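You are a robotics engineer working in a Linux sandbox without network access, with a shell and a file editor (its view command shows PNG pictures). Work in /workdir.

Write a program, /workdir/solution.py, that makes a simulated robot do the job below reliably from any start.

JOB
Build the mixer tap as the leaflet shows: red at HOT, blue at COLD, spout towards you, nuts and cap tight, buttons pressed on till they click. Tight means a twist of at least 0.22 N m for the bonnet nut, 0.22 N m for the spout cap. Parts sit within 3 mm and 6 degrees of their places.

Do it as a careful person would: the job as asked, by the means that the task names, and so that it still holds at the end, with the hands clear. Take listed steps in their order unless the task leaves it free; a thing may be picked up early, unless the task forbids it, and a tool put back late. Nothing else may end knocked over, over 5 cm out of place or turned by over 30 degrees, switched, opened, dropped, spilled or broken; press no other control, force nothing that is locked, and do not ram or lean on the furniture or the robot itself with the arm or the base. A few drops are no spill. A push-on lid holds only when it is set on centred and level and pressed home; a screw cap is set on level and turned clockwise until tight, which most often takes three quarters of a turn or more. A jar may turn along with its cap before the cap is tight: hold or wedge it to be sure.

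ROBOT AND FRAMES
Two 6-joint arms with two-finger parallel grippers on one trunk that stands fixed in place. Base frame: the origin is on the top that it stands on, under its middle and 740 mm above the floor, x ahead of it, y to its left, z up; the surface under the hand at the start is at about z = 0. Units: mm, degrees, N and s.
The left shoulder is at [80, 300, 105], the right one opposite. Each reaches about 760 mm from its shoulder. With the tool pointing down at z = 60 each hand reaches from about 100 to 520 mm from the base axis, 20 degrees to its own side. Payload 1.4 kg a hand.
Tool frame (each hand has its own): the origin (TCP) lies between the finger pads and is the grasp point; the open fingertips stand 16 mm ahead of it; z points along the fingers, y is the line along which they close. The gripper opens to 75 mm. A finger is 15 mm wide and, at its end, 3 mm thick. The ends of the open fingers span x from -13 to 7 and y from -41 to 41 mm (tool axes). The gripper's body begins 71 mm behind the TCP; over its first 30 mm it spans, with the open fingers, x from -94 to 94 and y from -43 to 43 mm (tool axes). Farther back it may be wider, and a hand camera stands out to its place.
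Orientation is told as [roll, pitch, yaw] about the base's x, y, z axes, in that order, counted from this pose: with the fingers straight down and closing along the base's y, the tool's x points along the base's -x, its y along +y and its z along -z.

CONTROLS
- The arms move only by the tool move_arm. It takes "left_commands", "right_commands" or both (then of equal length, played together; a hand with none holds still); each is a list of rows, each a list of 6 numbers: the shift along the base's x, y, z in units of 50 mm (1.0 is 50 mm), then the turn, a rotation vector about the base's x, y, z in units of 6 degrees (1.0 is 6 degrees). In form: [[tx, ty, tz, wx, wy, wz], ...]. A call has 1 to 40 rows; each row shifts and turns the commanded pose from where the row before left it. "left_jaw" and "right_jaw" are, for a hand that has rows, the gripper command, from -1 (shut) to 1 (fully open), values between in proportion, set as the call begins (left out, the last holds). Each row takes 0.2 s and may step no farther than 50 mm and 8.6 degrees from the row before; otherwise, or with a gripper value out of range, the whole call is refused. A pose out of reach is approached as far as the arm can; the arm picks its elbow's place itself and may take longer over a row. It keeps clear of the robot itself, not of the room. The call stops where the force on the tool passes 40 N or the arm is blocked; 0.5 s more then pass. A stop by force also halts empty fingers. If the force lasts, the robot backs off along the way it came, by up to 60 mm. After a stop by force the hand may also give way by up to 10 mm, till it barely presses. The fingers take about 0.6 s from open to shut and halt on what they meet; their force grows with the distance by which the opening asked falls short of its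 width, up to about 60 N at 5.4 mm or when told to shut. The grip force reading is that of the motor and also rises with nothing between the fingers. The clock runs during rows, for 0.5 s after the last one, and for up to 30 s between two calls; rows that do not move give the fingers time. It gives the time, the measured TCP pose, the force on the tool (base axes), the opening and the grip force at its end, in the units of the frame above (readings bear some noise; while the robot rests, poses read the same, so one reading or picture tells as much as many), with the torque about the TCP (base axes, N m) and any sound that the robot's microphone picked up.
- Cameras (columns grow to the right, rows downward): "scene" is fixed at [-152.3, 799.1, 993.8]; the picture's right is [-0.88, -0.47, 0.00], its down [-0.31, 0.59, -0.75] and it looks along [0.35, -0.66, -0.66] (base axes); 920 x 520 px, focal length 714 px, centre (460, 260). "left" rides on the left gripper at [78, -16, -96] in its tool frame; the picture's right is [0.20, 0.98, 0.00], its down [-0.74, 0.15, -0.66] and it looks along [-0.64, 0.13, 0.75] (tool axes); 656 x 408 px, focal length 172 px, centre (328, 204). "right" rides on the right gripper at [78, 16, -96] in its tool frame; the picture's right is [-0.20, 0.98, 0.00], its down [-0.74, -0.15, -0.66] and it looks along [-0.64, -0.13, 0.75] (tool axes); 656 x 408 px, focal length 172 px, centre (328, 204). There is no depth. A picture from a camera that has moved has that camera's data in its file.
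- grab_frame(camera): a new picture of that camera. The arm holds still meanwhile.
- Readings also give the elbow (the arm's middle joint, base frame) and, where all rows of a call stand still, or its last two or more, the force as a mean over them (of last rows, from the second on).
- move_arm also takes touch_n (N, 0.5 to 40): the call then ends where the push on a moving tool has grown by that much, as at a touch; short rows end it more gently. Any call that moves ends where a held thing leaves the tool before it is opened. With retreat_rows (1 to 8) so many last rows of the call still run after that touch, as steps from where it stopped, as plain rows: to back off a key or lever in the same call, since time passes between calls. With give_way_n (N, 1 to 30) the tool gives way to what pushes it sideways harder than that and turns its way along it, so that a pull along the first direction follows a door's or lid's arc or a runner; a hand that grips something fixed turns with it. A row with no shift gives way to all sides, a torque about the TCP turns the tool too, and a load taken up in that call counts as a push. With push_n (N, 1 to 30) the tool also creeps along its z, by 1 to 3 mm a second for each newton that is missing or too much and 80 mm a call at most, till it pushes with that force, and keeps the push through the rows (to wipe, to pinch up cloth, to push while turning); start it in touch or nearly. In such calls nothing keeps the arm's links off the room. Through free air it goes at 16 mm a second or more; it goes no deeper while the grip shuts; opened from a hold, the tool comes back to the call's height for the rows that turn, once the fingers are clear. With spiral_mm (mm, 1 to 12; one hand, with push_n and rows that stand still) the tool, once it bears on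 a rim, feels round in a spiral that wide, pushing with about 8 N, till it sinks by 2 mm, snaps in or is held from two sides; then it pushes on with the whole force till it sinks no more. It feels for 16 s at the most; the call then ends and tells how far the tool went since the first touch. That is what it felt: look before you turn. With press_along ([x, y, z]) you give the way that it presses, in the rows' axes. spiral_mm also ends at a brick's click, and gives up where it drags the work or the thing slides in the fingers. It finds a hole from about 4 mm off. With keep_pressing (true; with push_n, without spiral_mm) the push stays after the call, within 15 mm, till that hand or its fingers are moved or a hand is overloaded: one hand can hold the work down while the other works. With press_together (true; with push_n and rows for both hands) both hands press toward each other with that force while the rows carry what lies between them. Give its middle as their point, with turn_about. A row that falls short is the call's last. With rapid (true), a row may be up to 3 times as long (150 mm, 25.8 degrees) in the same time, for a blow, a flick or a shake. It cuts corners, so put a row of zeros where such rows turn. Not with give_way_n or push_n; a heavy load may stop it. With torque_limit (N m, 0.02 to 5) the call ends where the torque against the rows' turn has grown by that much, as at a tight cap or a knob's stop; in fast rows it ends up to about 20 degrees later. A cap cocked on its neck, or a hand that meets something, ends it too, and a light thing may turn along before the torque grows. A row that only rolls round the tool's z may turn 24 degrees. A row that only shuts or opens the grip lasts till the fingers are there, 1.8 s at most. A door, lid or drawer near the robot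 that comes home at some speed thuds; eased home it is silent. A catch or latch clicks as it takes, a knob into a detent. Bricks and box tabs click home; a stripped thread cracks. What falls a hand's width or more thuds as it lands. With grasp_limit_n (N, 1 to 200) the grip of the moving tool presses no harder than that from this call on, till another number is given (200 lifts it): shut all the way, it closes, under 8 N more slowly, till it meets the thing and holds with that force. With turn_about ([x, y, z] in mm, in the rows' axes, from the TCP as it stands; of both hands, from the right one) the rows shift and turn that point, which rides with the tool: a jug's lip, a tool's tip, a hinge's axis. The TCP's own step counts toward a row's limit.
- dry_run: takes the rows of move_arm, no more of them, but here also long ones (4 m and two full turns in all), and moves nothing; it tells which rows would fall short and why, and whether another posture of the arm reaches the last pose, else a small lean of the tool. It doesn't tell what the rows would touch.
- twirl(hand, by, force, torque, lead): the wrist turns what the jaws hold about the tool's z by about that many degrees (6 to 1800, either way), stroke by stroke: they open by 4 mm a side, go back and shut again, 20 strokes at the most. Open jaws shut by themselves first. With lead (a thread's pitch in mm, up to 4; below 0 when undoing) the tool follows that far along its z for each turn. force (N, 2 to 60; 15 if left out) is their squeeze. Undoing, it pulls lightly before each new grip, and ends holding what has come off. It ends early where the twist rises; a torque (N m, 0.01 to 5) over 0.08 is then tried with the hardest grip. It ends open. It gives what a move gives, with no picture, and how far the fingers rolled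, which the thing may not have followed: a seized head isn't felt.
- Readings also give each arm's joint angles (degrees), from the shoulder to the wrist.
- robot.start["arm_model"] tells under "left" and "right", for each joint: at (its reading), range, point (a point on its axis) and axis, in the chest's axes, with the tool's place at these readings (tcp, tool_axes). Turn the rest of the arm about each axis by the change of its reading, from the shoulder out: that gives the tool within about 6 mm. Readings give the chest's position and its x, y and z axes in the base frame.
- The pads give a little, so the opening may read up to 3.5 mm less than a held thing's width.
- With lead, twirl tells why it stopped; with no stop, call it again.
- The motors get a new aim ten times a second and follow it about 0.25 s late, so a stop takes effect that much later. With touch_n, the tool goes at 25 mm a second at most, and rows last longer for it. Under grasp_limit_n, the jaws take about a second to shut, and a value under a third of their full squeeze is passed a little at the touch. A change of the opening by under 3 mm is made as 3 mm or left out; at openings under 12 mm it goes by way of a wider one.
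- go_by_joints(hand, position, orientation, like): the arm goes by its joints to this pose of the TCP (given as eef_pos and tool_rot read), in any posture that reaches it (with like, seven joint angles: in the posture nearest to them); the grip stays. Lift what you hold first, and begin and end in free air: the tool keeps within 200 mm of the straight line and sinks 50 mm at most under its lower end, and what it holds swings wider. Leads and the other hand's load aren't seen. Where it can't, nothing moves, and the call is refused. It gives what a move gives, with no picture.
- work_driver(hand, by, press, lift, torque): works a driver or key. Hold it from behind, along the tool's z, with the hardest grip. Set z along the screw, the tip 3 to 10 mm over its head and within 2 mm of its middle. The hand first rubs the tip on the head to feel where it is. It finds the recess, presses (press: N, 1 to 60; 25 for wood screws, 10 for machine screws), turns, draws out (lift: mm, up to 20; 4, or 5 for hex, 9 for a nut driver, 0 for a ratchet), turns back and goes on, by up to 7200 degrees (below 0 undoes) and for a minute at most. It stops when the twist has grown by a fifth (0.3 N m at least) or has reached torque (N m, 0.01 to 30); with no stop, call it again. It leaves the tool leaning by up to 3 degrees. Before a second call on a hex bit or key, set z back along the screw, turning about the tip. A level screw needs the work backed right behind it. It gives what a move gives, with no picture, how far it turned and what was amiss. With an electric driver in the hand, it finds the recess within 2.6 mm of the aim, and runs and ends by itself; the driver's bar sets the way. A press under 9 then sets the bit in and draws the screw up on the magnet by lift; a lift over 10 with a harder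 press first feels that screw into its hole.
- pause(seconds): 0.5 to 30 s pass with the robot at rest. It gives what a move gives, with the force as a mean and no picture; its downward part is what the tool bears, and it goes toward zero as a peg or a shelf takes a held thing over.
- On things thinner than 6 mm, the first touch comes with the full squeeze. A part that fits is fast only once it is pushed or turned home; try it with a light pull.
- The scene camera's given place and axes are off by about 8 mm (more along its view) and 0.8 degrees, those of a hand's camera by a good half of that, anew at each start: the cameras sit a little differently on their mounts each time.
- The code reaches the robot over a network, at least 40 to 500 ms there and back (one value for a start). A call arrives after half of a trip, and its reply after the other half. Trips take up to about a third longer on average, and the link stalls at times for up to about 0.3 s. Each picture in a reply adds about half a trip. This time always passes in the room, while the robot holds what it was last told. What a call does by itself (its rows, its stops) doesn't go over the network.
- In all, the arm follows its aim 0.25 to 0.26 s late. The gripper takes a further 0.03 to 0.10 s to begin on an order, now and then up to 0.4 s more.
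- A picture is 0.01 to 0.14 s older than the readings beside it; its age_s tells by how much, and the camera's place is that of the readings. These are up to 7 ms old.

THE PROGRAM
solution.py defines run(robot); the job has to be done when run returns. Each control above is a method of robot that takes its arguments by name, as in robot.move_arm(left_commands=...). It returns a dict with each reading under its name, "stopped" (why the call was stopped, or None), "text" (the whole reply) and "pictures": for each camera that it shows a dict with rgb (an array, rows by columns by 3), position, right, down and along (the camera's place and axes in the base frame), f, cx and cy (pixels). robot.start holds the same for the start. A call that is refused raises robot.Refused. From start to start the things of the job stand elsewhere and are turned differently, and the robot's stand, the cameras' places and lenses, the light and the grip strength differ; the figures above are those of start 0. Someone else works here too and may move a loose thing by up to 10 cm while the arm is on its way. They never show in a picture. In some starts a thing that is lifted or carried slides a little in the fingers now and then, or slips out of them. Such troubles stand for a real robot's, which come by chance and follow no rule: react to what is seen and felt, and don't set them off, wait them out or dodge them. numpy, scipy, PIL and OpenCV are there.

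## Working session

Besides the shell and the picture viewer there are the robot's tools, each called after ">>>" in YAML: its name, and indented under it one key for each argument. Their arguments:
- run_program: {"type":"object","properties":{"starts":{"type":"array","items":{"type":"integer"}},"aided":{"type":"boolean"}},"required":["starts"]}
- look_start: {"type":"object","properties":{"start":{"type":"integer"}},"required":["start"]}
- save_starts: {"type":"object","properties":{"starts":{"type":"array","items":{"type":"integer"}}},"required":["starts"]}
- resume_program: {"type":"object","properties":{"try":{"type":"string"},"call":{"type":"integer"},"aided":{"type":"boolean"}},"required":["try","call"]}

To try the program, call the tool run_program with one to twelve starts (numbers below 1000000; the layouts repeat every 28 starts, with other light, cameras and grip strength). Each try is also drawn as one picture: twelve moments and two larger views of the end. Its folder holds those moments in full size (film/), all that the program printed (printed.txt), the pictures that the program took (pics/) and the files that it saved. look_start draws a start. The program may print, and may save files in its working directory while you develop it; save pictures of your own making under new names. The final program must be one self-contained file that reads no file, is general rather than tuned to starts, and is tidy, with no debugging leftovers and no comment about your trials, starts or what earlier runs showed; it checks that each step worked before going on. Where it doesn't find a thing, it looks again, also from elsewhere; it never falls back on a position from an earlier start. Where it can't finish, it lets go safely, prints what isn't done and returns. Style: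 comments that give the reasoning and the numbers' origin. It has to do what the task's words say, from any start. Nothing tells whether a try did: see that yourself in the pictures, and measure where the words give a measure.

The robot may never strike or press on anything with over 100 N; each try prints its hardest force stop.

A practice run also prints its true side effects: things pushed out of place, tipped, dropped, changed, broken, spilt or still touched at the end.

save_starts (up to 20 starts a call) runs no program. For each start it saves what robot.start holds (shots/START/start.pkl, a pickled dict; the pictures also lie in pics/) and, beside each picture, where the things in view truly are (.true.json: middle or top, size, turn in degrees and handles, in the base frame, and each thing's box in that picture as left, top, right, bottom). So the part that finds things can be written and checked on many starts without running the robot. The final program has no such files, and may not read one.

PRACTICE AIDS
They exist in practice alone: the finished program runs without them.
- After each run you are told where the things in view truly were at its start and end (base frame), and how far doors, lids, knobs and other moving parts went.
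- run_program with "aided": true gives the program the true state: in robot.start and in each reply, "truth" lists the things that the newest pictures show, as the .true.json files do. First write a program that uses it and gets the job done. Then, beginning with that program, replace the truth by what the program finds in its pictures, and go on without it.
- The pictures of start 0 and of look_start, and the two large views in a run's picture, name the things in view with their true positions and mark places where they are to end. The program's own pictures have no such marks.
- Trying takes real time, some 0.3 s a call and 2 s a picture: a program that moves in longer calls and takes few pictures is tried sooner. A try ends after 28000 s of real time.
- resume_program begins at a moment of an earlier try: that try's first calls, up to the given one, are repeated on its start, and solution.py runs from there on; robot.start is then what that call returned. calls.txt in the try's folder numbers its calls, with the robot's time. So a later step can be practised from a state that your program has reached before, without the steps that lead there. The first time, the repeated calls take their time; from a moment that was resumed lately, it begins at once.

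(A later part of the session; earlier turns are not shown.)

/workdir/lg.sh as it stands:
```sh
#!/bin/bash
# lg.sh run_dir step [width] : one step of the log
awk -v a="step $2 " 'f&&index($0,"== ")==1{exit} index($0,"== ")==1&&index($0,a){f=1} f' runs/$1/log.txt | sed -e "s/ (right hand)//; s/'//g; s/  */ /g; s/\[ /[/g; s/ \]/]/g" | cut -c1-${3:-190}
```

View /workdir/runs/024_start162/film/03_115s.png

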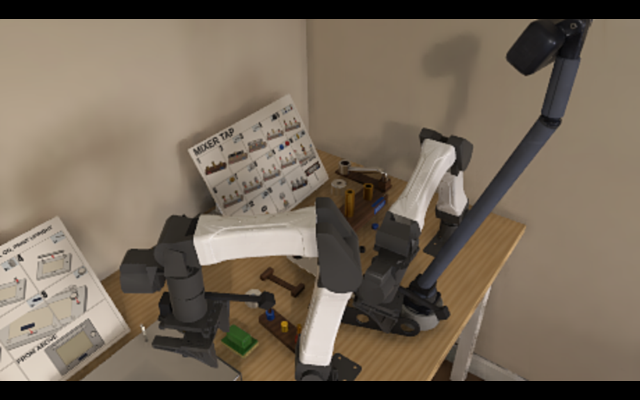

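View /workdir/v/g.png

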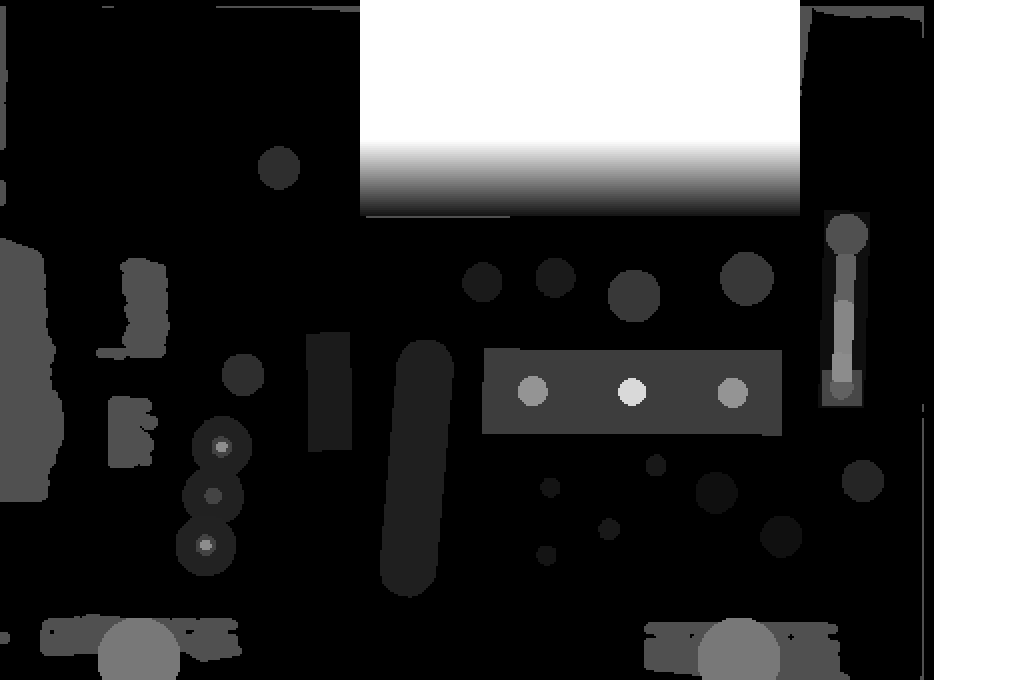

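```bash
cd /workdir && for s in 160 165 163 158 146; do echo "#### $s"; grep -n -E '^==|^!!|FALLEN|DROP' runs/024_start$s/log.txt | sed -e "s/'//g; s/  */ /g; s/\[ /[/g" | awk '/== /{h=$0; next} {if(h){print h; h=""} print}' | cut -c1-130 | tail -32; done
```

```text
#### 160
886:== spout 0.0 step 16 call 839 real 1590s
899: DROP spout [454. -338.2 102.7]
901:!! Trouble: the spout was dropped on purpose.
909: FALLEN 3 0.67 [431.8 -310.5 20.6] axis [-0.87, 0.5, -0.01] hd 58 32s
917: FALLEN 6 0.68 [431.7 -310.5 21.3] axis [-0.87, 0.5, -0.01] hd 58 55s
939:!! Trouble: neither hand can take the spout.
947: FALLEN 3 0.61 [432.1 -310.8 20.1] axis [-0.87, 0.5, -0.03] hd 58 26s
955: FALLEN 6 0.67 [432.1 -310.7 21. ] axis [-0.87, 0.5, -0.02] hd 58 23s
977:!! Trouble: neither hand can take the spout.
985: FALLEN 3 0.64 [432.1 -310.6 20.3] axis [-0.87, 0.5, -0.02] hd 58 27s
993: FALLEN 6 0.68 [432. -310.7 21.1] axis [-0.87, 0.5, -0.01] hd 58 27s
1015:!! Trouble: neither hand can take the spout.
1023: FALLEN 3 0.64 [432. -310.8 21. ] axis [-0.86, 0.5, -0.03] hd 58 24s
1031: FALLEN 6 0.69 [431.9 -310.8 20.6] axis [-0.86, 0.51, 0.0] hd 58 16s
1053:!! Trouble: neither hand can take the spout.
1061: FALLEN 3 0.62 [432. -310.6 20.1] axis [-0.87, 0.5, -0.02] hd 59 20s
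1069: FALLEN 6 0.69 [432. -310.5 20.5] axis [-0.87, 0.5, 0.0] hd 58 19s
1091:!! Trouble: neither hand can take the spout.
1099: FALLEN 3 0.63 [431.9 -311. 20.2] axis [-0.86, 0.5, -0.02] hd 58 22s
1107: FALLEN 6 0.67 [432. -310.7 21.1] axis [-0.87, 0.5, -0.01] hd 58 18s
1129:!! Trouble: neither hand can take the spout.
1137: FALLEN 3 0.61 [431.9 -310.6 20.4] axis [-0.87, 0.5, -0.02] hd 58 20s
1145: FALLEN 6 0.67 [431.9 -310.6 20.6] axis [-0.87, 0.5, 0.0] hd 58 19s
1167:!! Trouble: neither hand can take the spout.
1175: FALLEN 3 0.62 [432. -310.7 20.7] axis [-0.87, 0.5, -0.03] hd 58 20s
1183: FALLEN 6 0.69 [431.8 -310.7 21. ] axis [-0.86, 0.51, -0.0] hd 58 21s
1205:!! Trouble: neither hand can take the spout.
1213: FALLEN 3 0.64 [431.7 -310.3 20.8] axis [-0.87, 0.49, -0.01] hd 58 23s
1221: FALLEN 6 0.68 [432. -310.7 21.1] axis [-0.87, 0.5, -0.02] hd 57 23s
1243:!! Trouble: neither hand can take the spout.
1258:!! Giving up: the spout could not be mounted.
1260:!! Not done: spout, bearing ring, spout cap.
#### 165
827:== diverter 0.0 step 14 call 781 real 1381s
860: DROP diverter [285.9 -101.6 125.1]
862:!! Trouble: the diverter was dropped on purpose.
870: FALLEN 3 0.59 [292.2 -56.2 37.3] axis [-0.17, -0.98, 0.05] hd -2 7s
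878: FALLEN 6 0.61 [292.2 -56.1 37.7] axis [-0.17, -0.99, 0.03] hd -2 6s
896:!! Trouble: neither hand can take the diverter.
904: FALLEN 3 0.57 [287. -84.5 38.6] axis [0.18, 0.98, -0.02] hd 162 7s
912: FALLEN 6 0.57 [292.2 -56.8 36.9] axis [-0.18, -0.97, 0.17] hd 157 7s
930:!! Trouble: neither hand can take the diverter.
938: FALLEN 3 0.59 [292.2 -56.3 37.2] axis [-0.18, -0.98, 0.1] hd 20 5s
946: FALLEN 6 0.58 [292.3 -56.4 37.3] axis [-0.19, -0.98, 0.11] hd -1 9s
964:!! Trouble: neither hand can take the diverter.
972: FALLEN 3 0.63 [292.1 -56.2 37.5] axis [-0.17, -0.98, 0.06] hd -18 12s
980: FALLEN 6 0.63 [292.2 -56.1 37.8] axis [-0.18, -0.98, 0.05] hd -43 10s
998:!! Trouble: neither hand can take the diverter.
1006: FALLEN 3 0.61 [292.3 -56.2 37.4] axis [-0.18, -0.98, 0.07] hd -23 13s
1014: FALLEN 6 0.64 [292.3 -56.1 37.4] axis [-0.18, -0.98, 0.06] hd -23 19s
1032:!! Trouble: neither hand can take the diverter.
1040: FALLEN 3 0.58 [286.9 -84.4 39.5] axis [0.19, 0.98, -0.04] hd 169 10s
1048: FALLEN 6 0.68 [292.1 -56. 37.6] axis [-0.18, -0.98, 0.04] hd 17 6s
1066:!! Trouble: neither hand can take the diverter.
1074: FALLEN 3 0.6 [292. -56. 37.5] axis [-0.17, -0.98, 0.08] hd 6 11s
1082: FALLEN 6 0.59 [292.1 -56.5 37.4] axis [-0.19, -0.97, 0.12] hd 136 8s
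1100:!! Trouble: neither hand can take the diverter.
1108: FALLEN 3 0.61 [292.1 -56.2 37.8] axis [-0.17, -0.98, 0.05] hd 2 8s
1116: FALLEN 6 0.6 [292.1 -56.2 37.9] axis [-0.17, -0.98, 0.05] hd 2 7s
1134:!! Trouble: neither hand can take the diverter.
1142: FALLEN 3 0.6 [292.2 -56.2 37.5] axis [-0.18, -0.98, 0.06] hd 4 8s
1150: FALLEN 6 0.65 [291.9 -56.1 37.5] axis [-0.17, -0.98, 0.05] hd -22 8s
1168:!! Trouble: neither hand can take the diverter.
1183:!! Giving up: the diverter could not be mounted.
1185:!! Not done: diverter, bearing ring, spout, bearing ring, spout cap.
#### 163
81:== deck cover 0.0 step 1 call 60 real 102s
92: DROP deck cover [340.8 -75.7 129.6]
94:!! Trouble: the deck cover was dropped on purpose.
102: FALLEN 3 0.35 [392.9 -83.7 57.7] axis [-0.04, 0.31, 0.95] hd 136 16s
110: FALLEN 6 0.37 [368.5 -86.9 39.6] axis [0.49, -0.25, 0.84] hd 131 25s
144: FALLEN 22 0.37 [601.8 180.4 34.1] axis [0.41, 0.07, 0.91] hd 155 53s
152: FALLEN 25 0.62 [609.9 186.7 57.2] axis [0.68, 0.0, 0.74] hd 36 38s
194:!! Trouble: the deck cover is not where it was.
202: FALLEN 3 0.68 [628. 208. 47.] axis [0.72, 0.01, 0.7] hd 25 18s
210: FALLEN 6 0.47 [633.9 214.5 37.7] axis [0.7, 0.02, 0.72] hd 16 41s
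248:!! Trouble: neither hand can take the deck cover.
256: FALLEN 3 0.73 [638.1 252.9 37.3] axis [0.72, 0.02, 0.69] hd 168 17s
294:!! Trouble: neither hand can take the deck cover.
302: FALLEN 3 0.62 [651.2 297.8 23.2] axis [0.74, 0.02, 0.68] hd -2 12s
310: FALLEN 6 0.31 [613.5 240.9 61.3] axis [0.65, 0.1, 0.75] hd 151 19s
345: FALLEN 22 0.38 [386.6 -77.1 29.6] axis [0.57, -0.47, 0.68] hd 136 33s
353: FALLEN 25 0.54 [390.6 -71. 40.2] axis [0.57, -0.37, 0.73] hd 130 23s
382: FALLEN 3 0.85 [167.9 -17.1 0.2] axis [0.02, -0.02, 1.0] hd 130 12s
509:== cold cartridge -100.0 step 5 call 356 real 947s
524: DROP cold cartridge [253.4 105.5 51.5]
526:!! Trouble: the cold cartridge was dropped on purpose.
534: FALLEN 3 0.6 [240.3 106.7 9.4] axis [-1.0, -0.04, 0.03] hd -1 12s
542: FALLEN 6 0.66 [240.3 107.1 10.1] axis [-1.0, -0.04, -0.02] hd -15 6s
569: FALLEN 3 0.79 [241.6 0.8 0. ] axis [-0.0, -0.0, 1.0] hd 0 9s
1019:== diverter 0.0 step 14 call 840 real 1912s
1053: DROP diverter [301. -123.1 123. ]
1055:!! Trouble: the diverter was dropped on purpose.
1063: FALLEN 3 0.79 [300. -123.2 80. ] axis [0.0, -0.0, -1.0] hd 89 8s
1161:== spout cap 0.0 step 18 call 990 real 2132s
1273:!! The tap is built.
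#### 158
837: FALLEN 3 0.63 [237.4 8.3 0. ] axis [0.0, -0.0, 1.0] hd 0 9s
845: FALLEN 6 0.7 [237.5 8.4 0. ] axis [0.0, -0.0, 1.0] hd 0 19s
875:== tap knob 100.0 step 10 call 771 real 1766s
889: DROP tap knob [334.5 154.7 49.4]
891:!! Trouble: the tap knob was dropped on purpose.
899: FALLEN 3 0.72 [335.2 153.3 1.4] axis [-0.03, 0.01, 1.0] hd -7 4s
938:== tap knob -100.0 step 11 call 826 real 1876s
969:!! Trouble: the tap knob slipped out of the fingers.
977: FALLEN 3 0.7 [236.1 4.3 0. ] axis [-0.0, -0.0, 1.0] hd 0 13s
985: FALLEN 6 0.74 [236.1 4.1 0. ] axis [-0.0, -0.0, 1.0] hd 0 8s
1011:== hot button 100.0 step 12 call 892 real 2023s
1022: DROP hot button [228.6 -164.9 51.3]
1024:!! Trouble: the hot button was dropped on purpose.
1032: FALLEN 3 0.65 [238.8 -154.7 0. ] axis [0.0, 0.0, 1.0] hd 0 8s
1040: FALLEN 6 0.7 [238.9 -154.9 0. ] axis [0.0, 0.0, 1.0] hd 0 6s
1078:== cold button -100.0 step 13 call 950 real 2126s
1090: DROP cold button [263.1 -243.8 77.3]
1092:!! Trouble: the cold button was dropped on purpose.
1100: FALLEN 3 0.58 [262.8 -243.3 0. ] axis [0.0, 0.0, 1.0] hd 0 6s
1108: FALLEN 6 0.66 [262.7 -243.3 0. ] axis [0.0, 0.0, 1.0] hd 0 9s
1234:== spout 0.0 step 16 call 1107 real 2440s
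1246: DROP spout [389.1 -289.7 125.1]
1248:!! Trouble: the spout was dropped on purpose.
1256: FALLEN 3 0.34 [237.3 -295.6 22. ] axis [0.48, 0.88, -0.04] hd -32 27s
1264: FALLEN 6 0.34 [238.6 -299.5 17.2] axis [0.48, 0.87, 0.08] hd -33 25s
1298: FALLEN 22 0.63 [149. -173.4 21.8] axis [-0.52, -0.85, -0.03] hd 145 81s
1306: FALLEN 25 0.66 [148.6 -173.6 21.6] axis [-0.51, -0.86, -0.0] hd 145 28s
1736: FALLEN 3 0.76 [288.9 20.4 3.6] axis [-0.15, 0.09, 0.98] hd -37 20s
1784:== spout cap 0.0 step 18 call 2539 real 3321s
1795:!! Trouble: the spout cap slipped out of the fingers.
1804: FALLEN 3 0.73 [167.6 -325.1 0. ] axis [0.0, 0.0, 1.0] hd 0 7s
1893:!! The tap is built.
#### 146
388:!! Trouble: the cold cartridge does not go down its post.
632:== bell cover 100.0 step 8 call 586 real 1097s
636:!! Trouble: the bell cover is not where it was.
644: FALLEN 3 0.73 [405.5 -327.5 0. ] axis [0.0, -0.0, 1.0] hd 0 13s
656: DROP bell cover [383.2 -176.6 66.7]
658:!! Trouble: the bell cover was dropped on purpose.
666: FALLEN 3 0.36 [500.9 -183.8 20.5] axis [-0.74, -0.16, 0.65] hd -42 12s
674: FALLEN 6 0.44 [501.9 -184.1 19.9] axis [-0.74, -0.17, 0.65] hd 21 14s
714: FALLEN 22 0.45 [502.1 -184.3 19.9] axis [-0.74, -0.16, 0.65] hd 9 29s
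722: FALLEN 25 0.55 [501.9 -184. 20.2] axis [-0.74, -0.16, 0.65] hd -2 21s
946:== diverter 0.0 step 14 call 882 real 1600s
980: DROP diverter [311.4 -170.3 125.2]
982:!! Trouble: the diverter was dropped on purpose.
990: FALLEN 3 0.72 [310.4 -171. 51.7] axis [-0.02, -0.01, 1.0] hd -16 11s
993:!! Trouble: the right hand was stopped on its way (stopped in row 26 (right hand): the force on the tool passed its limit at 4
997:!! Trouble: the diverter is not where it should be.
1005: FALLEN 3 0.7 [310.1 -171.1 52. ] axis [-0.01, -0.0, 1.0] hd 31 17s
1009:!! Trouble: the diverter is not where it should be.
1017: FALLEN 3 0.73 [310.2 -171.1 52. ] axis [-0.01, -0.0, 1.0] hd -30 14s
1021:!! Trouble: the diverter is not where it should be.
1029: FALLEN 3 0.7 [310.2 -171.1 52. ] axis [-0.01, 0.0, 1.0] hd -9 11s
1101:== bearing ring 0.0 step 17 call 1032 real 1859s
1113: DROP bearing ring [269.8 -277.5 124.8]
1115:!! Trouble: the bearing ring was dropped on purpose.
1123: FALLEN 3 0.8 [161.1 -275.5 0. ] axis [-0.0, 0.0, 1.0] hd 0 13s
1142:!! Trouble: the right hand was stopped on its way (stopped in row 11 (right hand): the arm was blocked (arm near the robots b
1153:!! Trouble: the right hand was stopped on its way (stopped in row 10 (right hand): the arm was blocked (arm near the robots b
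1164:!! Trouble: the right hand was stopped on its way (stopped in row 11 (right hand): the arm was blocked (arm near the robots b
1175:!! Trouble: the right hand was stopped on its way (stopped in row 10 (right hand): the arm was blocked (arm near the robots b
1186:!! Trouble: the right hand was stopped on its way (stopped in row 11 (right hand): the arm was blocked (arm near the robots b
1234:== spout cap 0.0 step 18 call 1172 real 2085s
1340:!! The tap is built.
```

```bash
cd /workdir && F() { sed -n "$2p" runs/024_start$1/log.txt | sed -e "s/ (right hand)//; s/'//g; s/  */ /g; s/\[ /[/g" | cut -c1-${3:-230}; }; F 146 990,1012; echo ...; F 146 1030,1045;  echo ...; F 146 1123,1155 330; echo; F 146 1186,1202
```

```text
 FALLEN 3 0.72 [310.4 -171. 51.7] axis [-0.02, -0.01, 1.0] hd -16 11s
 PLAN right diverter [310.4 -170.8 52. ] -> [321.2 -193.6 95. ] cost 20 tips [0. 0. 16.] take 140 0 put 45 0.0 tilt 0 0.3s
 1757 #931 r travel/travel 31 {right_jaw: -0.33} tcp [-16.7 13.6 125.7] F [-0.6 -1.4 0. ] w 25.8 g 0.1 stopped in row 26: the force on the tool passed its limit at 40 N (the readings are from after the stop)
!! Trouble: the right hand was stopped on its way (stopped in row 26: the force on the tool passed its limit at 40 N (the readings are from after the stop); the commanded pose is now the measured one).
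 PLAN right diverter [310.4 -170.8 52. ] -> [321.2 -193.6 95. ] cost 25 tips [0. 0. 16.] take 140 0 put 45 0.0 tilt 0 0.3s
 1760 #932 r travel/travel 11 {right_jaw: -0.33} tcp [-12.4 23. 104.8] F [-0.2 -0.1 0.7] w 25.8 g 0.2
 LOOK 304 take/approach diverter sup None at [-11. 22.7 52. ] tilt [-1.4 -0.8] hd -15.2 sw -0.28 
!! Trouble: the diverter is not where it should be.
 1763 #934 r travel/travel 10 {right_jaw: 1.0} tcp [-28.2 14.1 149.2] F [-0.9 0.2 -1.6] w 74.7 g 0.0
 LOOK 305 <genexpr>/view_from 
 1767 #936 r travel/travel 17 {right_jaw: 1.0} tcp [-28.8 13.7 150.4] F [-1.4 -0.1 -0.2] w 74.7 g 0.0
 LOOK 306 <genexpr>/view_from 
 1771 #938 r travel/travel 16 {right_jaw: 1.0} tcp [-27.8 13.3 150. ] F [-0.2 1. 0. ] w 74.7 g 0.1
 LOOK 307 <genexpr>/view_from 
 SEEK 11 diverter [310.4 -170.8 52. ] 130 [305, 306, 307]
 FALLEN 3 0.7 [310.1 -171.1 52. ] axis [-0.01, -0.0, 1.0] hd 31 17s
 PLAN right diverter [309.8 -170.9 52.3] -> [321.2 -193.6 95. ] cost 29 tips [0. 0. 16.] take 90 0 put 45 0.0 tilt 0 1.1s
 1786 #940 r travel/travel 30 {right_jaw: -0.33} tcp [-12.7 22.2 105.6] F [-0.2 -0.7 0.8] w 26.1 g 0.0
 LOOK 308 take/approach diverter sup None at [-11.6 22.5 52.3] tilt [-0.1 -0.5] hd 32.1 sw -0.39 
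!! Trouble: the diverter is not where it should be.
 1789 #942 r travel/travel 10 {right_jaw: 1.0} tcp [-30.1 12.8 149.8] F [-1.1 0.1 -0.5] w 75.0 g 0.1
 LOOK 309 <genexpr>/view_from 
 1794 #944 r travel/travel 17 {right_jaw: 1.0} tcp [-29.3 13.3 149.9] F [-1.4 0.2 -1.7] w 75.0 g 0.0
...
 PLAN right diverter [309.8 -170.7 52.5] -> [321.2 -193.6 95. ] cost 39 tips [0. 0. 16.] take 110 0 put 45 0.0 tilt 0 0.6s
 1838 #956 r travel/travel 27 {right_jaw: -0.33} tcp [-11.6 22.7 107.7] F [0.2 0.5 0.6] w 26.1 g 0.0
 LOOK 316 take/approach diverter sup 0.72 at [-11.6 22.7 52.4] tilt [-0.1 -0.6] hd -6.3 sw -0.50 
 1839 #958 r take/approach 4 tcp [-11.8 22.4 91.5] F [-0.9 -0.5 0.8] w 26.1 g 0.0
 LOOK 317 take/approach diverter sup 0.88 at [-11.7 22.6 52.4] tilt [0.3 -0.5] hd -6.3 sw -0.50 
 1840 #960 r approach/settle 3 tcp [-11.4 22.9 88.8] F [0.3 0.7 0.4] w 26.1 g 0.1
 1843 #961 r take/take 5 {grasp_limit_n: 40, right_jaw: -1.0} tcp [-11.5 23.1 88.4] F [0.1 0.9 2.6] w 13.5 g 38.0
 1844 #962 r take/take 4 tcp [-10.7 23.5 103.8] F [-0.3 -0.5 -0.7] w 13.5 g 38.5 foot [-10.9 23. 67.7]
 LOOK 318 take/take diverter sup 0.83 at [-10.3 23. 67. ] tilt [0.5 -0.1] hd -6.3 sw -0.67 inhand [1. -0.4 36.1] -0.1 
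 1848 #964 r travel/travel 17 tcp [0.5 1. 161. ] F [1.1 0.6 0.3] w 13.5 g 38.3 foot [0.2 0.3 125. ]
 LOOK 319 place/insert diverter sup 0.82 at [-0.6 -0. 126.1] tilt [-0.2 -0.4] hd -65.4 sw -0.45 inhand [1.2 -0.3 36.1] 0.0 
 1850 #966 r align/settle 3 tcp [-0.3 0.5 148.2] F [0.7 0.2 0.7] w 13.5 g 37.4 foot [-1. -0.6 112.1]
 1851 #967 r align/settle 3 tcp [0.5 1.2 147.5] F [-0.8 -1.2 -0.4] w 13.5 g 38.3 foot [-0.3 0.1 111.5]
 LOOK 320 insert/align diverter sup 0.86 at [-0.7 -0.5 111.9] tilt [0.1 -0.2] hd -65.6 sw -0.41 inhand [1.1 -0.3 36. ] 0.4 
 1853 #969 r align/settle 3 tcp [0.2 0.6 147.8] F [-1.6 -1.4 -0.1] w 13.5 g 38.2 foot [-0.6 -0.4 111.8]
 1854 #970 r align/settle 3 tcp [0.4 0.4 147.7] F [-0.9 -0.8 -0.5] w 13.5 g 38.1 foot [-0.3 -1. 111.6]
...
 FALLEN 3 0.8 [161.1 -275.5 0. ] axis [-0.0, 0.0, 1.0] hd 0 13s
 PLAN right bearing ring [161. -275.5 0. ] -> [321.2 -193.6 91.7] None 0.4s
 1964 #1056 r travel/travel 14 {right_jaw: 0.07} tcp [-109.2 2. 144. ] F [-1.2 -0.1 -0.5] w 39.9 g 0.1
 LOOK 347 spout_angle/spout_angle bearing ring sup 0.79 at [-159.4 -83.4 0. ] tilt [-0. -0.] hd -0.0 sw -0.03 
 SPOUT -0.9
 1966 #1058 r place/swivel 6 tcp [-108.6 1.2 117.4] F [-0.3 0.5 1.2] w 39.9 g 0.0
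 1968 #1059 r place/swivel 5 {right_jaw: -0.48} tcp [-108.8 1.7 116.8] F [-2.1 -1. -1.1] w 18.9 g 2.3
 1972 #1060 r place/swivel 18 tcp [-75.8 78.8 117.2] F [-0.1 -0.9 -2.3] w 18.9 g 3.0
 1974 #1061 r place/swivel 4 {right_jaw: 0.07} tcp [-75.5 78.4 117.4] F [0.7 0.5 0.1] w 39.9 g 0.1
 1975 #1062 r place/swivel 5 tcp [-75. 77.9 143.4] F [-0.2 -0.9 -0.9] w 39.9 g 0.1
 1977 #1063 r travel/travel 7 {right_jaw: 0.07} tcp [-77.4 78.9 144.5] F [0.2 0.2 0.4] w 39.9 g 0.2
 LOOK 348 spout_angle/spout_angle bearing ring sup 0.92 at [-159.4 -83.4 0. ] tilt [-0. -0.] hd -0.0 sw -0.04 
 SPOUT -45.2
 PLAN right bearing ring [161. -275.5 0. ] -> [321.2 -193.6 91.7] None 0.9s
 PLAN left bearing ring [161. -275.5 0. ] -> [240. 0. 0.] None 1.8s
 PLAN right bearing ring [161. -275.5 0. ] -> [240. 0. 0.] None 1.3s
 PLAN left spout cap [147.6 -320.9 -0.6] -> [240. 0. -0.] None 3.2s
 PLAN right spout cap [147.6 -320.9 -0.6] -> [240. 0. -0.] cost 20 tips [0. 0. 3.] take 295 -10 put 60 -10.0 tilt 0 4.7s
 1987 #1071 r travel/travel 18 {right_jaw: 0.65} tcp [-147.3 -81.5 105.6] F [-0.3 0.7 -0.8] w 61.8 g 0.0 stopped in row 11: the arm was blocked (arm near the robots body)
!! Trouble: the right hand was stopped on its way (stopped in row 11: the arm was blocked (arm near the robots body); the commanded pose is now the measured one).
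 PLAN right bearing ring [161. -275.5 0. ] -> [321.2 -193.6 91.7] None 0.7s
 1992 #1073 r travel/travel 13 {right_jaw: 0.07} tcp [-72.8 78. 143.8] F [-0.3 -1.6 -0.4] w 40.8 g 0.0
 LOOK 349 spout_angle/spout_angle bearing ring sup 0.92 at [-159.5 -83.4 0. ] tilt [-0. -0.] hd -0.0 sw -0.04 {bell cover: 0.38}
 SPOUT -45.5
 PLAN right bearing ring [161. -275.6 0. ] -> [321.2 -193.6 91.7] None 0.7s
 PLAN left bearing ring [161. -275.6 0. ] -> [240. 0. 0.] None 1.6s
 PLAN right bearing ring [161. -275.6 0. ] -> [240. 0. 0.] None 1.2s
 PLAN left spout cap [147.6 -320.9 -0.6] -> [240. 0. -0.] None 5.1s
 PLAN right spout cap [147.6 -320.9 -0.6] -> [240. 0. -0.] cost 25 tips [0. 0. 3.] take 295 -10 put 60 -10.0 tilt 0 6.2s
 2003 #1082 r travel/travel 18 {right_jaw: 0.65} tcp [-142.3 -73.4 105.9] F [-0.9 0.1 0. ] w 61.8 g 0.1 stopped in row 10: the arm was blocked (arm near the robots body)
!! Trouble: the right hand was stopped on its way (stopped in row 10: the arm was blocked (arm near the robots body); the commanded pose is now the measured one).
 PLAN right bearing ring [161. -275.6 0. ] -> [321.2 -193.6 91.7] None 1.4s
 2007 #1084 r travel/travel 12 {right_jaw: 0.07} tcp [-71. 81.1 143.9] F [-0.2 0. -0.6] w 40.8 g 0.1

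!! Trouble: the right hand was stopped on its way (stopped in row 11: the arm was blocked (arm near the robots body); the commanded pose is now the measured one).
 PLAN right bearing ring [160.9 -275.6 0.1] -> [321.2 -193.6 91.7] None 0.7s
 2054 #1120 r travel/travel 13 {right_jaw: 0.07} tcp [-71.7 78.7 145.6] F [-0.5 -0.5 -0.6] w 41.1 g 0.1
 LOOK 353 spout_angle/spout_angle bearing ring sup 0.89 at [-159.5 -83.5 0.1] tilt [-0. -0.] hd -0.0 sw -0.07 
 SPOUT -45.4
 PLAN right bearing ring [160.9 -275.6 0.1] -> [321.2 -193.6 91.7] None 0.6s
 PLAN left bearing ring [160.9 -275.6 0.1] -> [240. 0. 0.] None 1.4s
 PLAN right bearing ring [160.9 -275.6 0.1] -> [240. 0. 0.] None 1.1s
 PLAN left spout cap [147.6 -320.9 -0.6] -> [240. 0. -0.] None 2.4s
 PLAN right spout cap [147.6 -320.9 -0.6] -> [240. 0. -0.] cost 43 tips [0. 0. 3.] take 325 -35 put 125 -35.0 tilt 0 4.8s
 2066 #1131 r travel/travel 17 {right_jaw: 0.33} tcp [-168.1 -131.8 40.1] F [0.2 -0.1 0.7] w 50.1 g 0.0
 LOOK 354 take/approach bearing ring sup 0.89 at [-159.6 -83.6 0. ] tilt [-0. -0.] hd -0.0 sw -0.06 
 2067 #1133 r take/approach 4 tcp [-168.4 -131.8 21.7] F [-0.7 0.5 0.4] w 50.1 g 0.0
 LOOK 355 take/approach bearing ring sup 0.86 at [-159.7 -83.6 0. ] tilt [-0. -0.] hd -0.0 sw -0.06 
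 2069 #1135 r approach/settle 3 tcp [-168. -132.4 20.4] F [-0.8 1.1 1. ] w 50.1 g 0.1
 2070 #1136 r approach/settle 3 tcp [-167.3 -132.1 20.1] F [-0.2 0. 0.1] w 50.1 g 0.0
 2072 #1137 r take/take 5 {grasp_limit_n: 40, right_jaw: -1.0} tcp [-167.1 -132. 19.8] F [1.5 -0.8 -0.4] w 39.9 g 39.2
```

```bash
cd /workdir && ./lg.sh 024_start146 5 200 | grep -v settle | sed -n '18,75p'; grep -c "blocked" runs/019_*/log.txt runs/022_*/log.txt | grep -v ":0"
```

```text
 LOOK 82 move_aside/set_down cold cartridge sup 0.83 at [-83.7 193.5 -0.1] tilt [0. -0.] hd -24.5 sw -0.13 
 PLAN right cold cartridge [239.2 0.7 -0.1] -> [320.3 -293.6 47.5] cost 7 tips [0. 0. 34.] take 85 0 put 0 0.0 tilt 0 0.1s
 381 #240 l travel/park 22 tcp [-115.2 600.8 165.7] F [-0.6 -1.9 -1.3] w 19.8 g 0.2
 386 #242 r travel/travel 18 {right_jaw: -0.15} tcp [-82.1 196.2 89.2] F [-0.1 -1.2 0.4] w 31.8 g 0.1
 LOOK 83 take/approach cold cartridge sup 0.85 at [-83.8 193.4 -0.1] tilt [0. -0.] hd -24.5 sw -0.22 
 388 #244 r take/approach 6 tcp [-83.4 194.3 54.4] F [-1. 0.1 0.7] w 31.8 g 0.0
 LOOK 84 take/approach cold cartridge sup 0.88 at [-83.7 193.4 -0.1] tilt [0. -0.] hd -24.5 sw -0.30 
 392 #247 r take/take 5 {grasp_limit_n: 40, right_jaw: -1.0} tcp [-84.2 193.6 50.1] F [-0.4 -0.6 0.6] w 8.7 g 40.8
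 393 #248 r take/take 4 tcp [-83.8 193.8 63.5] F [0.6 1. -0.5] w 8.7 g 41.0 foot [-84.1 193.7 13.3]
 LOOK 85 take/take cold cartridge sup 0.87 at [-83.5 194.4 12.6] tilt [0.3 -0.1] hd -24.6 sw -0.39 inhand [-0.2 -0.3 50.1] 0.0 
 395 #250 r insert/travel 5 tcp [-83.8 194.2 102.] F [-0.3 -2.1 -1.6] w 8.7 g 41.1 foot [-83.6 194.4 51.9]
 DROP cold cartridge [239.3 1.6 51.9]
 396 #251 r insert/travel 4 {right_jaw: -0.58} tcp [-69.2 140.9 101.3] F [0.9 1.3 0.7] w 15.9 g 0.1 foot [-69. 140.8 51.1]
!! Trouble: the cold cartridge was dropped on purpose.
 401 #252 r travel/travel 18 {right_jaw: 1.0} tcp [-78.8 124.4 149.8] F [0.2 -1. -0.1] w 75.0 g 0.0
 LOOK 86 <genexpr>/view_from 
 405 #254 r travel/travel 16 {right_jaw: 1.0} tcp [-80.9 125.4 149.9] F [-1.6 -1.1 -0.4] w 75.0 g 0.0
 LOOK 87 <genexpr>/view_from 
 409 #256 r travel/travel 17 {right_jaw: 1.0} tcp [-81.7 124.8 149.2] F [0.6 1.1 0.4] w 75.0 g 0.0
 LOOK 88 <genexpr>/view_from 
 SEEK 3 cold cartridge [253.4 -52.2 51.1] 130 [86, 87, 88]
 FALLEN 3 0.7 [231.3 13.1 9.4] axis [-0.55, 0.83, 0.0] hd -5 19s
 PLAN right cold cartridge [231.3 12.9 9.7] -> [320.3 -293.6 47.5] None 0.1s
 PLAN left cold cartridge [231.3 12.9 9.7] -> [240. 0. 0.] cost 34 tips [0. 0. 34.] take 310 -45 put 225 -37.80129376336171 tilt -7 1.3s
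 PLAN right cold cartridge [231.3 12.9 9.7] -> [240. 0. 0.] cost 34 tips [0. 0. 34.] take 125 65 put 45 57.80129376336171 tilt 7 0.4s
 421 #259 r travel/park 15 tcp [-89.9 -105.7 159.6] F [0.2 0.2 -0.3] w 75.0 g 0.0
 427 #261 l travel/travel 23 {left_jaw: -0.15} tcp [-119.3 248.9 40.5] F [-0.3 0.6 1.1] w 31.8 g 0.1
 LOOK 89 take/approach cold cartridge sup 0.91 at [-92. 205.8 9.4] tilt [-31.9 47.6] hd -55.6 sw -0.50 
 429 #263 l take/approach 5 tcp [-120.9 247.4 21.6] F [0.1 0. 0.3] w 31.8 g 0.1
 LOOK 90 take/approach cold cartridge sup 0.82 at [-92. 205.9 9.6] tilt [-31.9 47.6] hd -56.0 sw -0.43 
 435 #268 l take/take 5 {grasp_limit_n: 40, left_jaw: -1.0} tcp [-120.5 248.5 17.4] F [0.8 -0.7 0.5] w 8.7 g 40.8
 436 #269 l take/take 4 tcp [-119.6 248.8 32.2] F [0.3 0.3 -0.5] w 8.7 g 41.1 foot [-90.3 206.7 24.5]
 LOOK 91 take/take cold cartridge sup 0.76 at [-91.5 206.7 24.1] tilt [-31.6 47.8] hd -56.7 sw -0.07 inhand [-30.3 0.1 41.7] 45.0 
 444 #271 l travel/travel 32 tcp [-85.1 190.6 65.] F [-0.2 1.2 -0.8] w 8.7 g 41.0 foot [-83.8 191. 13.4]
 LOOK 92 move_aside/set_down cold cartridge sup 0.81 at [-84.3 188.2 12.5] tilt [5.6 5.3] hd -90.0 sw -0.19 inhand [-30.4 0.2 41.7] 45.0 
 448 #275 l set_down/touch 6 {touch_n: 6} tcp [-84.4 193.1 52.5] F [-0.8 0.5 2.8] w 8.7 g 41.5 foot [-82.8 193.9 0.9]
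 450 #276 l set_down/let_go 4 {left_jaw: -0.46} tcp [-84.2 192. 51.3] F [0.2 0.3 0.2] w 20.7 g 0.1
 452 #277 l let_go/withdraw 6 tcp [-83.8 192.3 86.6] F [-0.5 0.6 -1.2] w 20.7 g 0.1
 LOOK 93 move_aside/set_down cold cartridge sup 0.96 at [-83.3 193. 0.] tilt [-0. -0.] hd -89.6 sw -0.07 
 460 #280 l travel/park 33 tcp [-117. 604.8 165.3] F [-1. -1.2 -1.8] w 20.7 g 0.0
 465 #282 r travel/travel 25 {right_jaw: 1.0} tcp [-93.1 176.3 149.] F [-0.8 -1.3 -0.8] w 75.0 g 0.0
 LOOK 94 <genexpr>/view_from 
 470 #284 r travel/travel 16 {right_jaw: 1.0} tcp [-92.8 176.2 151.2] F [-1.2 -1.9 -1.7] w 75.0 g 0.1
 LOOK 95 <genexpr>/view_from 
 474 #286 r travel/travel 17 {right_jaw: 1.0} tcp [-93.2 175.5 148.8] F [0.1 1.1 -0.4] w 75.0 g 0.1
 LOOK 96 <genexpr>/view_from 
 SEEK 4 cold cartridge [239.6 0.2 0.] 130 [94, 95, 96]
 FALLEN 3 0.81 [240. 0.1 0.] axis [-0.0, -0.0, 1.0] hd 0 9s
 PLAN right cold cartridge [240. 0.3 0.] -> [320.3 -293.6 47.5] cost 9 tips [0. 0. 34.] take 40 0 put 340 0.0 tilt 0 0.1s
 484 #288 r travel/travel 15 {right_jaw: -0.15} tcp [-82.9 193.2 89.9] F [-1. -1.1 -0.1] w 30.9 g 0.2
 LOOK 97 take/approach cold cartridge sup 0.81 at [-82.9 193.1 -0.] tilt [-0. -0.] hd -0.0 sw -0.35 
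 486 #290 r take/approach 6 tcp [-82.3 192.9 52.5] F [0.8 0.1 0.7] w 30.9 g 0.0
 LOOK 98 take/approach cold cartridge sup 0.79 at [-82.9 193.1 -0.] tilt [-0. -0.] hd -0.0 sw -0.38 
 490 #293 r take/take 5 {grasp_limit_n: 40, right_jaw: -1.0} tcp [-82.7 194.1 48.6] F [1.1 0.7 0.] w 8.7 g 40.9
 491 #294 r take/take 4 tcp [-83.1 192.6 61.4] F [-0.5 -0.5 -1.2] w 8.7 g 41.1 foot [-83.9 192. 12.8]
 LOOK 99 take/take cold cartridge sup 0.75 at [-82.8 194. 12.6] tilt [0.6 0.1] hd 0.0 sw -0.47 inhand [-1.1 -0.2 48.2] -0.4 
 496 #296 r travel/travel 19 tcp [-5.7 -100.2 140.2] F [-0.9 -0.6 -1.3] w 8.7 g 40.7 foot [-5. -101. 92.]
 LOOK 100 place/insert cold cartridge sup 0.8 at [-5.3 -100.6 92.4] tilt [0.2 0.2] hd -60.6 sw -0.27 inhand [-1. -0.2 48.1] 0.0 
runs/019_start123/log.txt:2
```

```bash
cd /workdir && cat src/10_base.py src/25_parts.py
```

```text
"""Builds the mixer tap of the leaflet."""
import re
from functools import cached_property, lru_cache, partial
from itertools import product
from typing import NamedTuple

import cv2
import numpy as np
from scipy.spatial import ConvexHull
from scipy.spatial.transform import Rotation

UP = np.array([0.0, 0.0, 1.0])
RAD = np.pi / 180
TOOL_DOWN = np.diag([-1.0, 1.0, -1.0])  # the tool's axes at roll = pitch = yaw = 0
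JOINTS = [0, 1, 3, 4, 5, 6]             # the third of the seven listed joints never moves


class Trouble(Exception):
    """A step did not work; the message says what is amiss."""


def turn(degrees):
    """The matrix of a rotation vector given in degrees."""
    angle = np.linalg.norm(degrees)
    if angle < 1e-9:
        return np.eye(3)
    x, y, z = np.asarray(degrees) / angle
    k = np.array([[0, -z, y], [z, 0, -x], [-y, x, 0]])
    return np.eye(3) + np.sin(angle * RAD) * k + (1 - np.cos(angle * RAD)) * k @ k


def turn_of(matrix):
    return Rotation.from_matrix(matrix).as_rotvec(degrees=True)


def unit(vector):
    return vector / (np.linalg.norm(vector) + 1e-9)


def distance(points, a, b):
    """The least distance of some points from the straight line between a and b."""
    shares = np.clip((points - a) @ (b - a) / ((b - a) @ (b - a)), 0, 1)
    return np.linalg.norm(points - a - shares[:, None] * (b - a), axis=1).min()


def aligning(a, b):
    """The least rotation that takes the direction a to the direction b."""
    axis = np.cross(a, b)
    size = np.linalg.norm(axis)
    angle = np.arctan2(size, np.dot(a, b)) / RAD
    return turn(axis / size * angle if size > 1e-9 else [angle, 0, 0])


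def attitude(yaw, lean=0.0):
    """Tool axes: fingers down, leaning about their closing line (tips away from the camera)."""
    return turn(yaw * UP) @ turn([0, -lean, 0]) @ TOOL_DOWN


def heading(axes):
    """Yaw of a frame's y axis, which for the tool is its closing line."""
    return np.arctan2(-axes[0, 1], axes[1, 1]) / RAD


def slant(axes):
    """Degrees by which a frame's z axis is off the vertical."""
    return np.arccos(np.clip(axes[2, 2], -1, 1)) / RAD


def upright(axes):
    return aligning(axes[:, 2], UP) @ axes


def wrapped(degrees):
    return (degrees + 180) % 360 - 180


def twists(axes, points):
    """6 x n: the motions (shift at the origin, spin) of one degree about each axis."""
    spin = np.asarray(axes) * RAD
    return np.hstack([np.cross(points, spin), spin]).T


def free_twists(point, axes=np.eye(3)):
    """6 x 6: shifts of 1 mm along the axes, then turns of one degree about them."""
    return np.hstack([np.vstack([axes, np.zeros((3, 3))]), twists(axes.T, point)])


class Chain:
    """The arm as its motors believe it to be (robot.start["arm_model"])."""

    def __init__(self, model, chest):
        self.home = np.array(model["at"])[JOINTS]
        self.limits = np.array(model["range"])[JOINTS]
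        self.points = np.array(model["point"])[JOINTS] + chest
        axes = np.array(model["axis"])[JOINTS]
        self.axes = axes / np.linalg.norm(axes, axis=1)[:, None]
        self.tcp = np.array(model["tcp"]) + chest
        self.tool = Rotation.from_matrix(np.array(model["tool_axes"]).T).as_matrix()

    def forward(self, q):
        """TCP, tool axes, and each joint's axis and a point on it."""
        spin, shift = np.eye(3), np.zeros(3)
        axes, points = np.empty((6, 3)), np.empty((6, 3))
        for i in range(6):
            axes[i], points[i] = spin @ self.axes[i], spin @ self.points[i] + shift
            spin = spin @ turn(self.axes[i] * (q[i] - self.home[i]))
            shift = points[i] - spin @ self.points[i]
        return spin @ self.tcp + shift, spin @ self.tool, axes, points

    def inverse(self, p, R, q):
        """Joint angles for a pose by damped Newton steps from q, and whether they reach it."""
        for _ in range(30):
            at, tool, axes, points = self.forward(q)
            error = np.r_[p - at, 3 * turn_of(R @ tool.T)]  # a degree weighs as 3 mm
            if np.linalg.norm(error) < 0.02:
                return q, True
            jacobian = np.vstack([np.cross(axes, at - points).T * RAD, 3 * axes.T])
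            step = np.linalg.solve(jacobian.T @ jacobian + 0.003 * np.eye(6), jacobian.T @ error)
            q = q + step * min(1.0, 25 / np.abs(step).max())
        return q, False

    def margin(self, q):
        """Degrees to the nearest end stop."""
        return min((q - self.limits[:, 0]).min(), (self.limits[:, 1] - q).min())


# The parts' dimensions were measured by fitting these edges to calibrated pictures.
BOARD, SIDE_TOP, MIDDLE_TOP, PITCH = F(30.6), F(74.1), F(108.9), 100.0


def strip(xs, ys, z, counts=(2, 6)):
    return [(x, y, z) for x in np.linspace(*xs, counts[0]) for y in np.linspace(*ys, counts[1])]


def body_shape():
    """The board with its three posts: HOT at +y, the front at -x."""
    shape, wide, long = Shape(), F(41.2), F(148.6)
    shape.box((-wide, wide), (-long, long), (0, BOARD))
    shape.line((wide, -long, BOARD), (wide, long, BOARD), step=10)
    shape.line((-wide, -long, 0), (-wide, long, 0), step=10)
    outer = F(13.5)
    shape.rim(outer, MIDDLE_TOP).rim(F(7.7), MIDDLE_TOP).drum(F(13.1), BOARD, MIDDLE_TOP, patch=-1)
    near, far, inner, outer = F(-40.2), F(-29.2), F(69.9), F(130.4)
    for patch, sign, colour in ((1, 1, "red"), (4, -1, "blue")):
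        y = sign * PITCH
        shape.rim(F(14.6), SIDE_TOP, 0, y, patch).rim(F(9.5), SIDE_TOP, 0, y, patch)
        shape.drum(F(14.1), BOARD, SIDE_TOP, y=y, patch=patch)
        label = [(near, sign * inner, BOARD), (far, sign * inner, BOARD),
                 (far, sign * outer, BOARD), (near, sign * outer, BOARD)]
        for a, b in zip(label, label[1:] + label[:1]):
            shape.line(a, b, patch + 1, step=4)
        shape.rim(F(4.4), BOARD, -31, sign * 139, patch + 1).rim(F(4.4), BOARD, 31, sign * 139, patch + 2)
        shape.line((-wide, sign * long, BOARD), (wide, sign * long, BOARD), patch + 2)
        shape.paint(colour, strip((-38, -32), (sign * 76, sign * 124), BOARD), 0.45)
    return shape.paint("teak", strip((-20, 30), (-55, 55), BOARD), 0.1)


def plate_shape(colour, half, top, rim, holes):
    """A strip with round ends and a hole for each post."""
    shape = Shape()
    for patch, y in enumerate((0, PITCH, -PITCH)):
        shape.rim(holes[patch > 0], top, 0, y, patch)
    for patch, sign in ((1, 1), (2, -1)):
        shape.rim(rim, top, 0, sign * (half - rim), patch, arc=(90 - 90 * sign, 270 - 90 * sign))
        shape.line((sign * rim, -PITCH, top), (sign * rim, PITCH, top))
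    shape.solid(np.vstack([circle(rim, z, 0, y) for z in (0, top) for y in (half - rim, rim - half)]))
    shape.paint(colour, [(0, y, top) for y in (0, PITCH, -PITCH)], -0.3)
    shape.paint(colour, strip((-35, 35), (-110, 110), top) + [(0, 138, top), (0, -138, top)], -0.7)
    return shape.paint(colour, strip((-21, 21), (-110, 110), top, (2, 12)))


def round_shape(colour, radius, top, rim, hole=None, mouth=None):
    """An upright cylinder whose top face has the radius rim, perhaps with a hole in it, which
    has the radius mouth underneath."""
    shape = Shape().rim(rim, top).drum(radius, 0, top - max(0, radius - rim), outline=top > 12)
    shape.rim(radius, 0)
    if hole:
        shape.rim(hole, top).rim(mouth or hole, 0)
    shape.paint(colour, circle(1, top, count=3), -0.3 if hole else 0.3)
    shape.paint(colour, circle(1.3 * radius + 3, top), -1)
    return shape.paint(colour, circle((rim + (hole or 0)) / 2, top, count=10))


def cartridge_shape(colour):
    radius, shoulder = F(9.5), F(27.6)
    shape = Shape().drum(radius, 0, shoulder).rim(radius, 0).rim(F(9.3), shoulder)
    shape.drum(F(4.7), shoulder, 65).rim(F(5.0), F(65.1))
    return shape.paint(colour, circle(7, shoulder, count=10), 1.3).paint("brass", circle(2, 65), 0.3)


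def button_shape(colour):
    """A chamfered cap with a socket underneath."""
    radius, brim = F(10.0), F(9.0)
    shape = Shape().rim(radius, brim).rim(F(7.1), 12).rim(F(9.7), 0).rim(F(5.3), 0)
    shape.solid(np.vstack([circle(radius, 0), circle(radius, brim), circle(7.2, 12)]))
    return shape.paint(colour, circle(5, 12, count=10)).paint(colour, circle(15, 12), -1)


def cap_shape():
    """Chrome with a tall chamfer; its side mirrors the table and hardly shows."""
    radius, brim, rim, top = F(20.4), F(13.0), F(17.9), F(19.1)
    shape = Shape().rim(rim, top).rim(radius, brim).rim(radius, 0).rim(F(13.7), 0)
    shape.solid(np.vstack([circle(radius, 0), circle(radius, brim), circle(rim, top)]))
    return shape.paint("pale", circle(9, top, count=10), 1.3).paint("pale", circle(29, top), -1)


def spout_shape():
    """The hub stands at the origin; the tube runs along -x, where it is to point."""
    top, radius, tube, reach = F(32.6), F(20.4), F(8.9), F(-152.4)
    shape = Shape().rim(radius, top).rim(F(14.2), top).drum(radius, 0, top).rim(F(20.0), 0).rim(F(14.2), 0)
    path = [(-22, 0, F(17.4)), (-70, 0, F(31.8)), (-120, 0, F(51.5)), (-145, 0, F(53.7))]
    for a, b, patch in zip(path, path[1:], (0, 1, 2)):
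        shape.rod(a, b, tube, patch=patch)
    shape.drum(F(11.1), 28, 41, x=reach, patch=2).rim(F(11.3), F(39.7), x=reach, patch=2, arc=(80, 280))
    core = np.vstack([np.linspace(a, b, 3, endpoint=False) for a, b in zip(path, path[1:])])[1:]
    beside = [point + 22 * np.roll(side, 1) for point in core[1::3] for side in circle(1, 0, count=8)]
    shape.flesh = Shape().paint("pale", core, 0.7).paint("pale", beside, -0.5).paint(
        "pale", circle(15, top / 2, count=4), 0.3).skin
    shape.paint("pale", [(-50, 0, 33), (-95, 0, 48), (-125, 0, 60), (-140, 0, 60)], 0.4)
    shape.paint("teak", strip((-120, -35), (-20, 20), -2, (6, 2)), 0.4)  # its cradle
    shape.paint("pale", circle(4, top, count=4), -0.5)
    return shape.paint("pale", circle(17, top, count=8), 0.5)


SHAPES = {
    "body": body_shape(),
    "base plate": plate_shape("dark", F(127.6), 5, F(27.2), (F(14.0), F(15.1))),
    "deck cover": plate_shape("pale", F(128.6), 16, F(28.0), (F(14.1), F(15.0))),
    "valve seat": round_shape("dark", F(9.2), 10, F(9.4), F(4.0)),
    "hot cartridge": cartridge_shape("red"),
    "cold cartridge": cartridge_shape("blue"),
    "bonnet nut": round_shape("brass", F(19.3), 14, F(18.5), F(5.8), F(14.8)),
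    "bell cover": round_shape("pale", F(26.0), 33, F(21.1), F(7.4), F(21.0)),
    "tap knob": round_shape("white", F(20.7), 24, F(19.5), F(5.7)),
    "hot button": button_shape("red"),
    "cold button": button_shape("blue"),
    "diverter": round_shape("brass", F(7.5), 29, F(6.9)),
    "bearing ring": round_shape("dark", F(20.4), 8, F(20.6), F(14.0)),
    "spout": spout_shape(),
    "spout cap": cap_shape(),
}

# What some parts are laid out on, in the part's frame; it stays behind as an obstacle.
PROPS = {
    "base plate": Shape().box((-21, 21), (-58, 58), (-14, 0)),
    "spout": Shape().box((-172, 23), (-22, 22), (-8, 0)).box((-170, -136), (-19, 19), (0, 28)),
    **dict.fromkeys(("hot cartridge", "cold cartridge", "diverter"), Shape().drum(30, -6, 11)),
}
```

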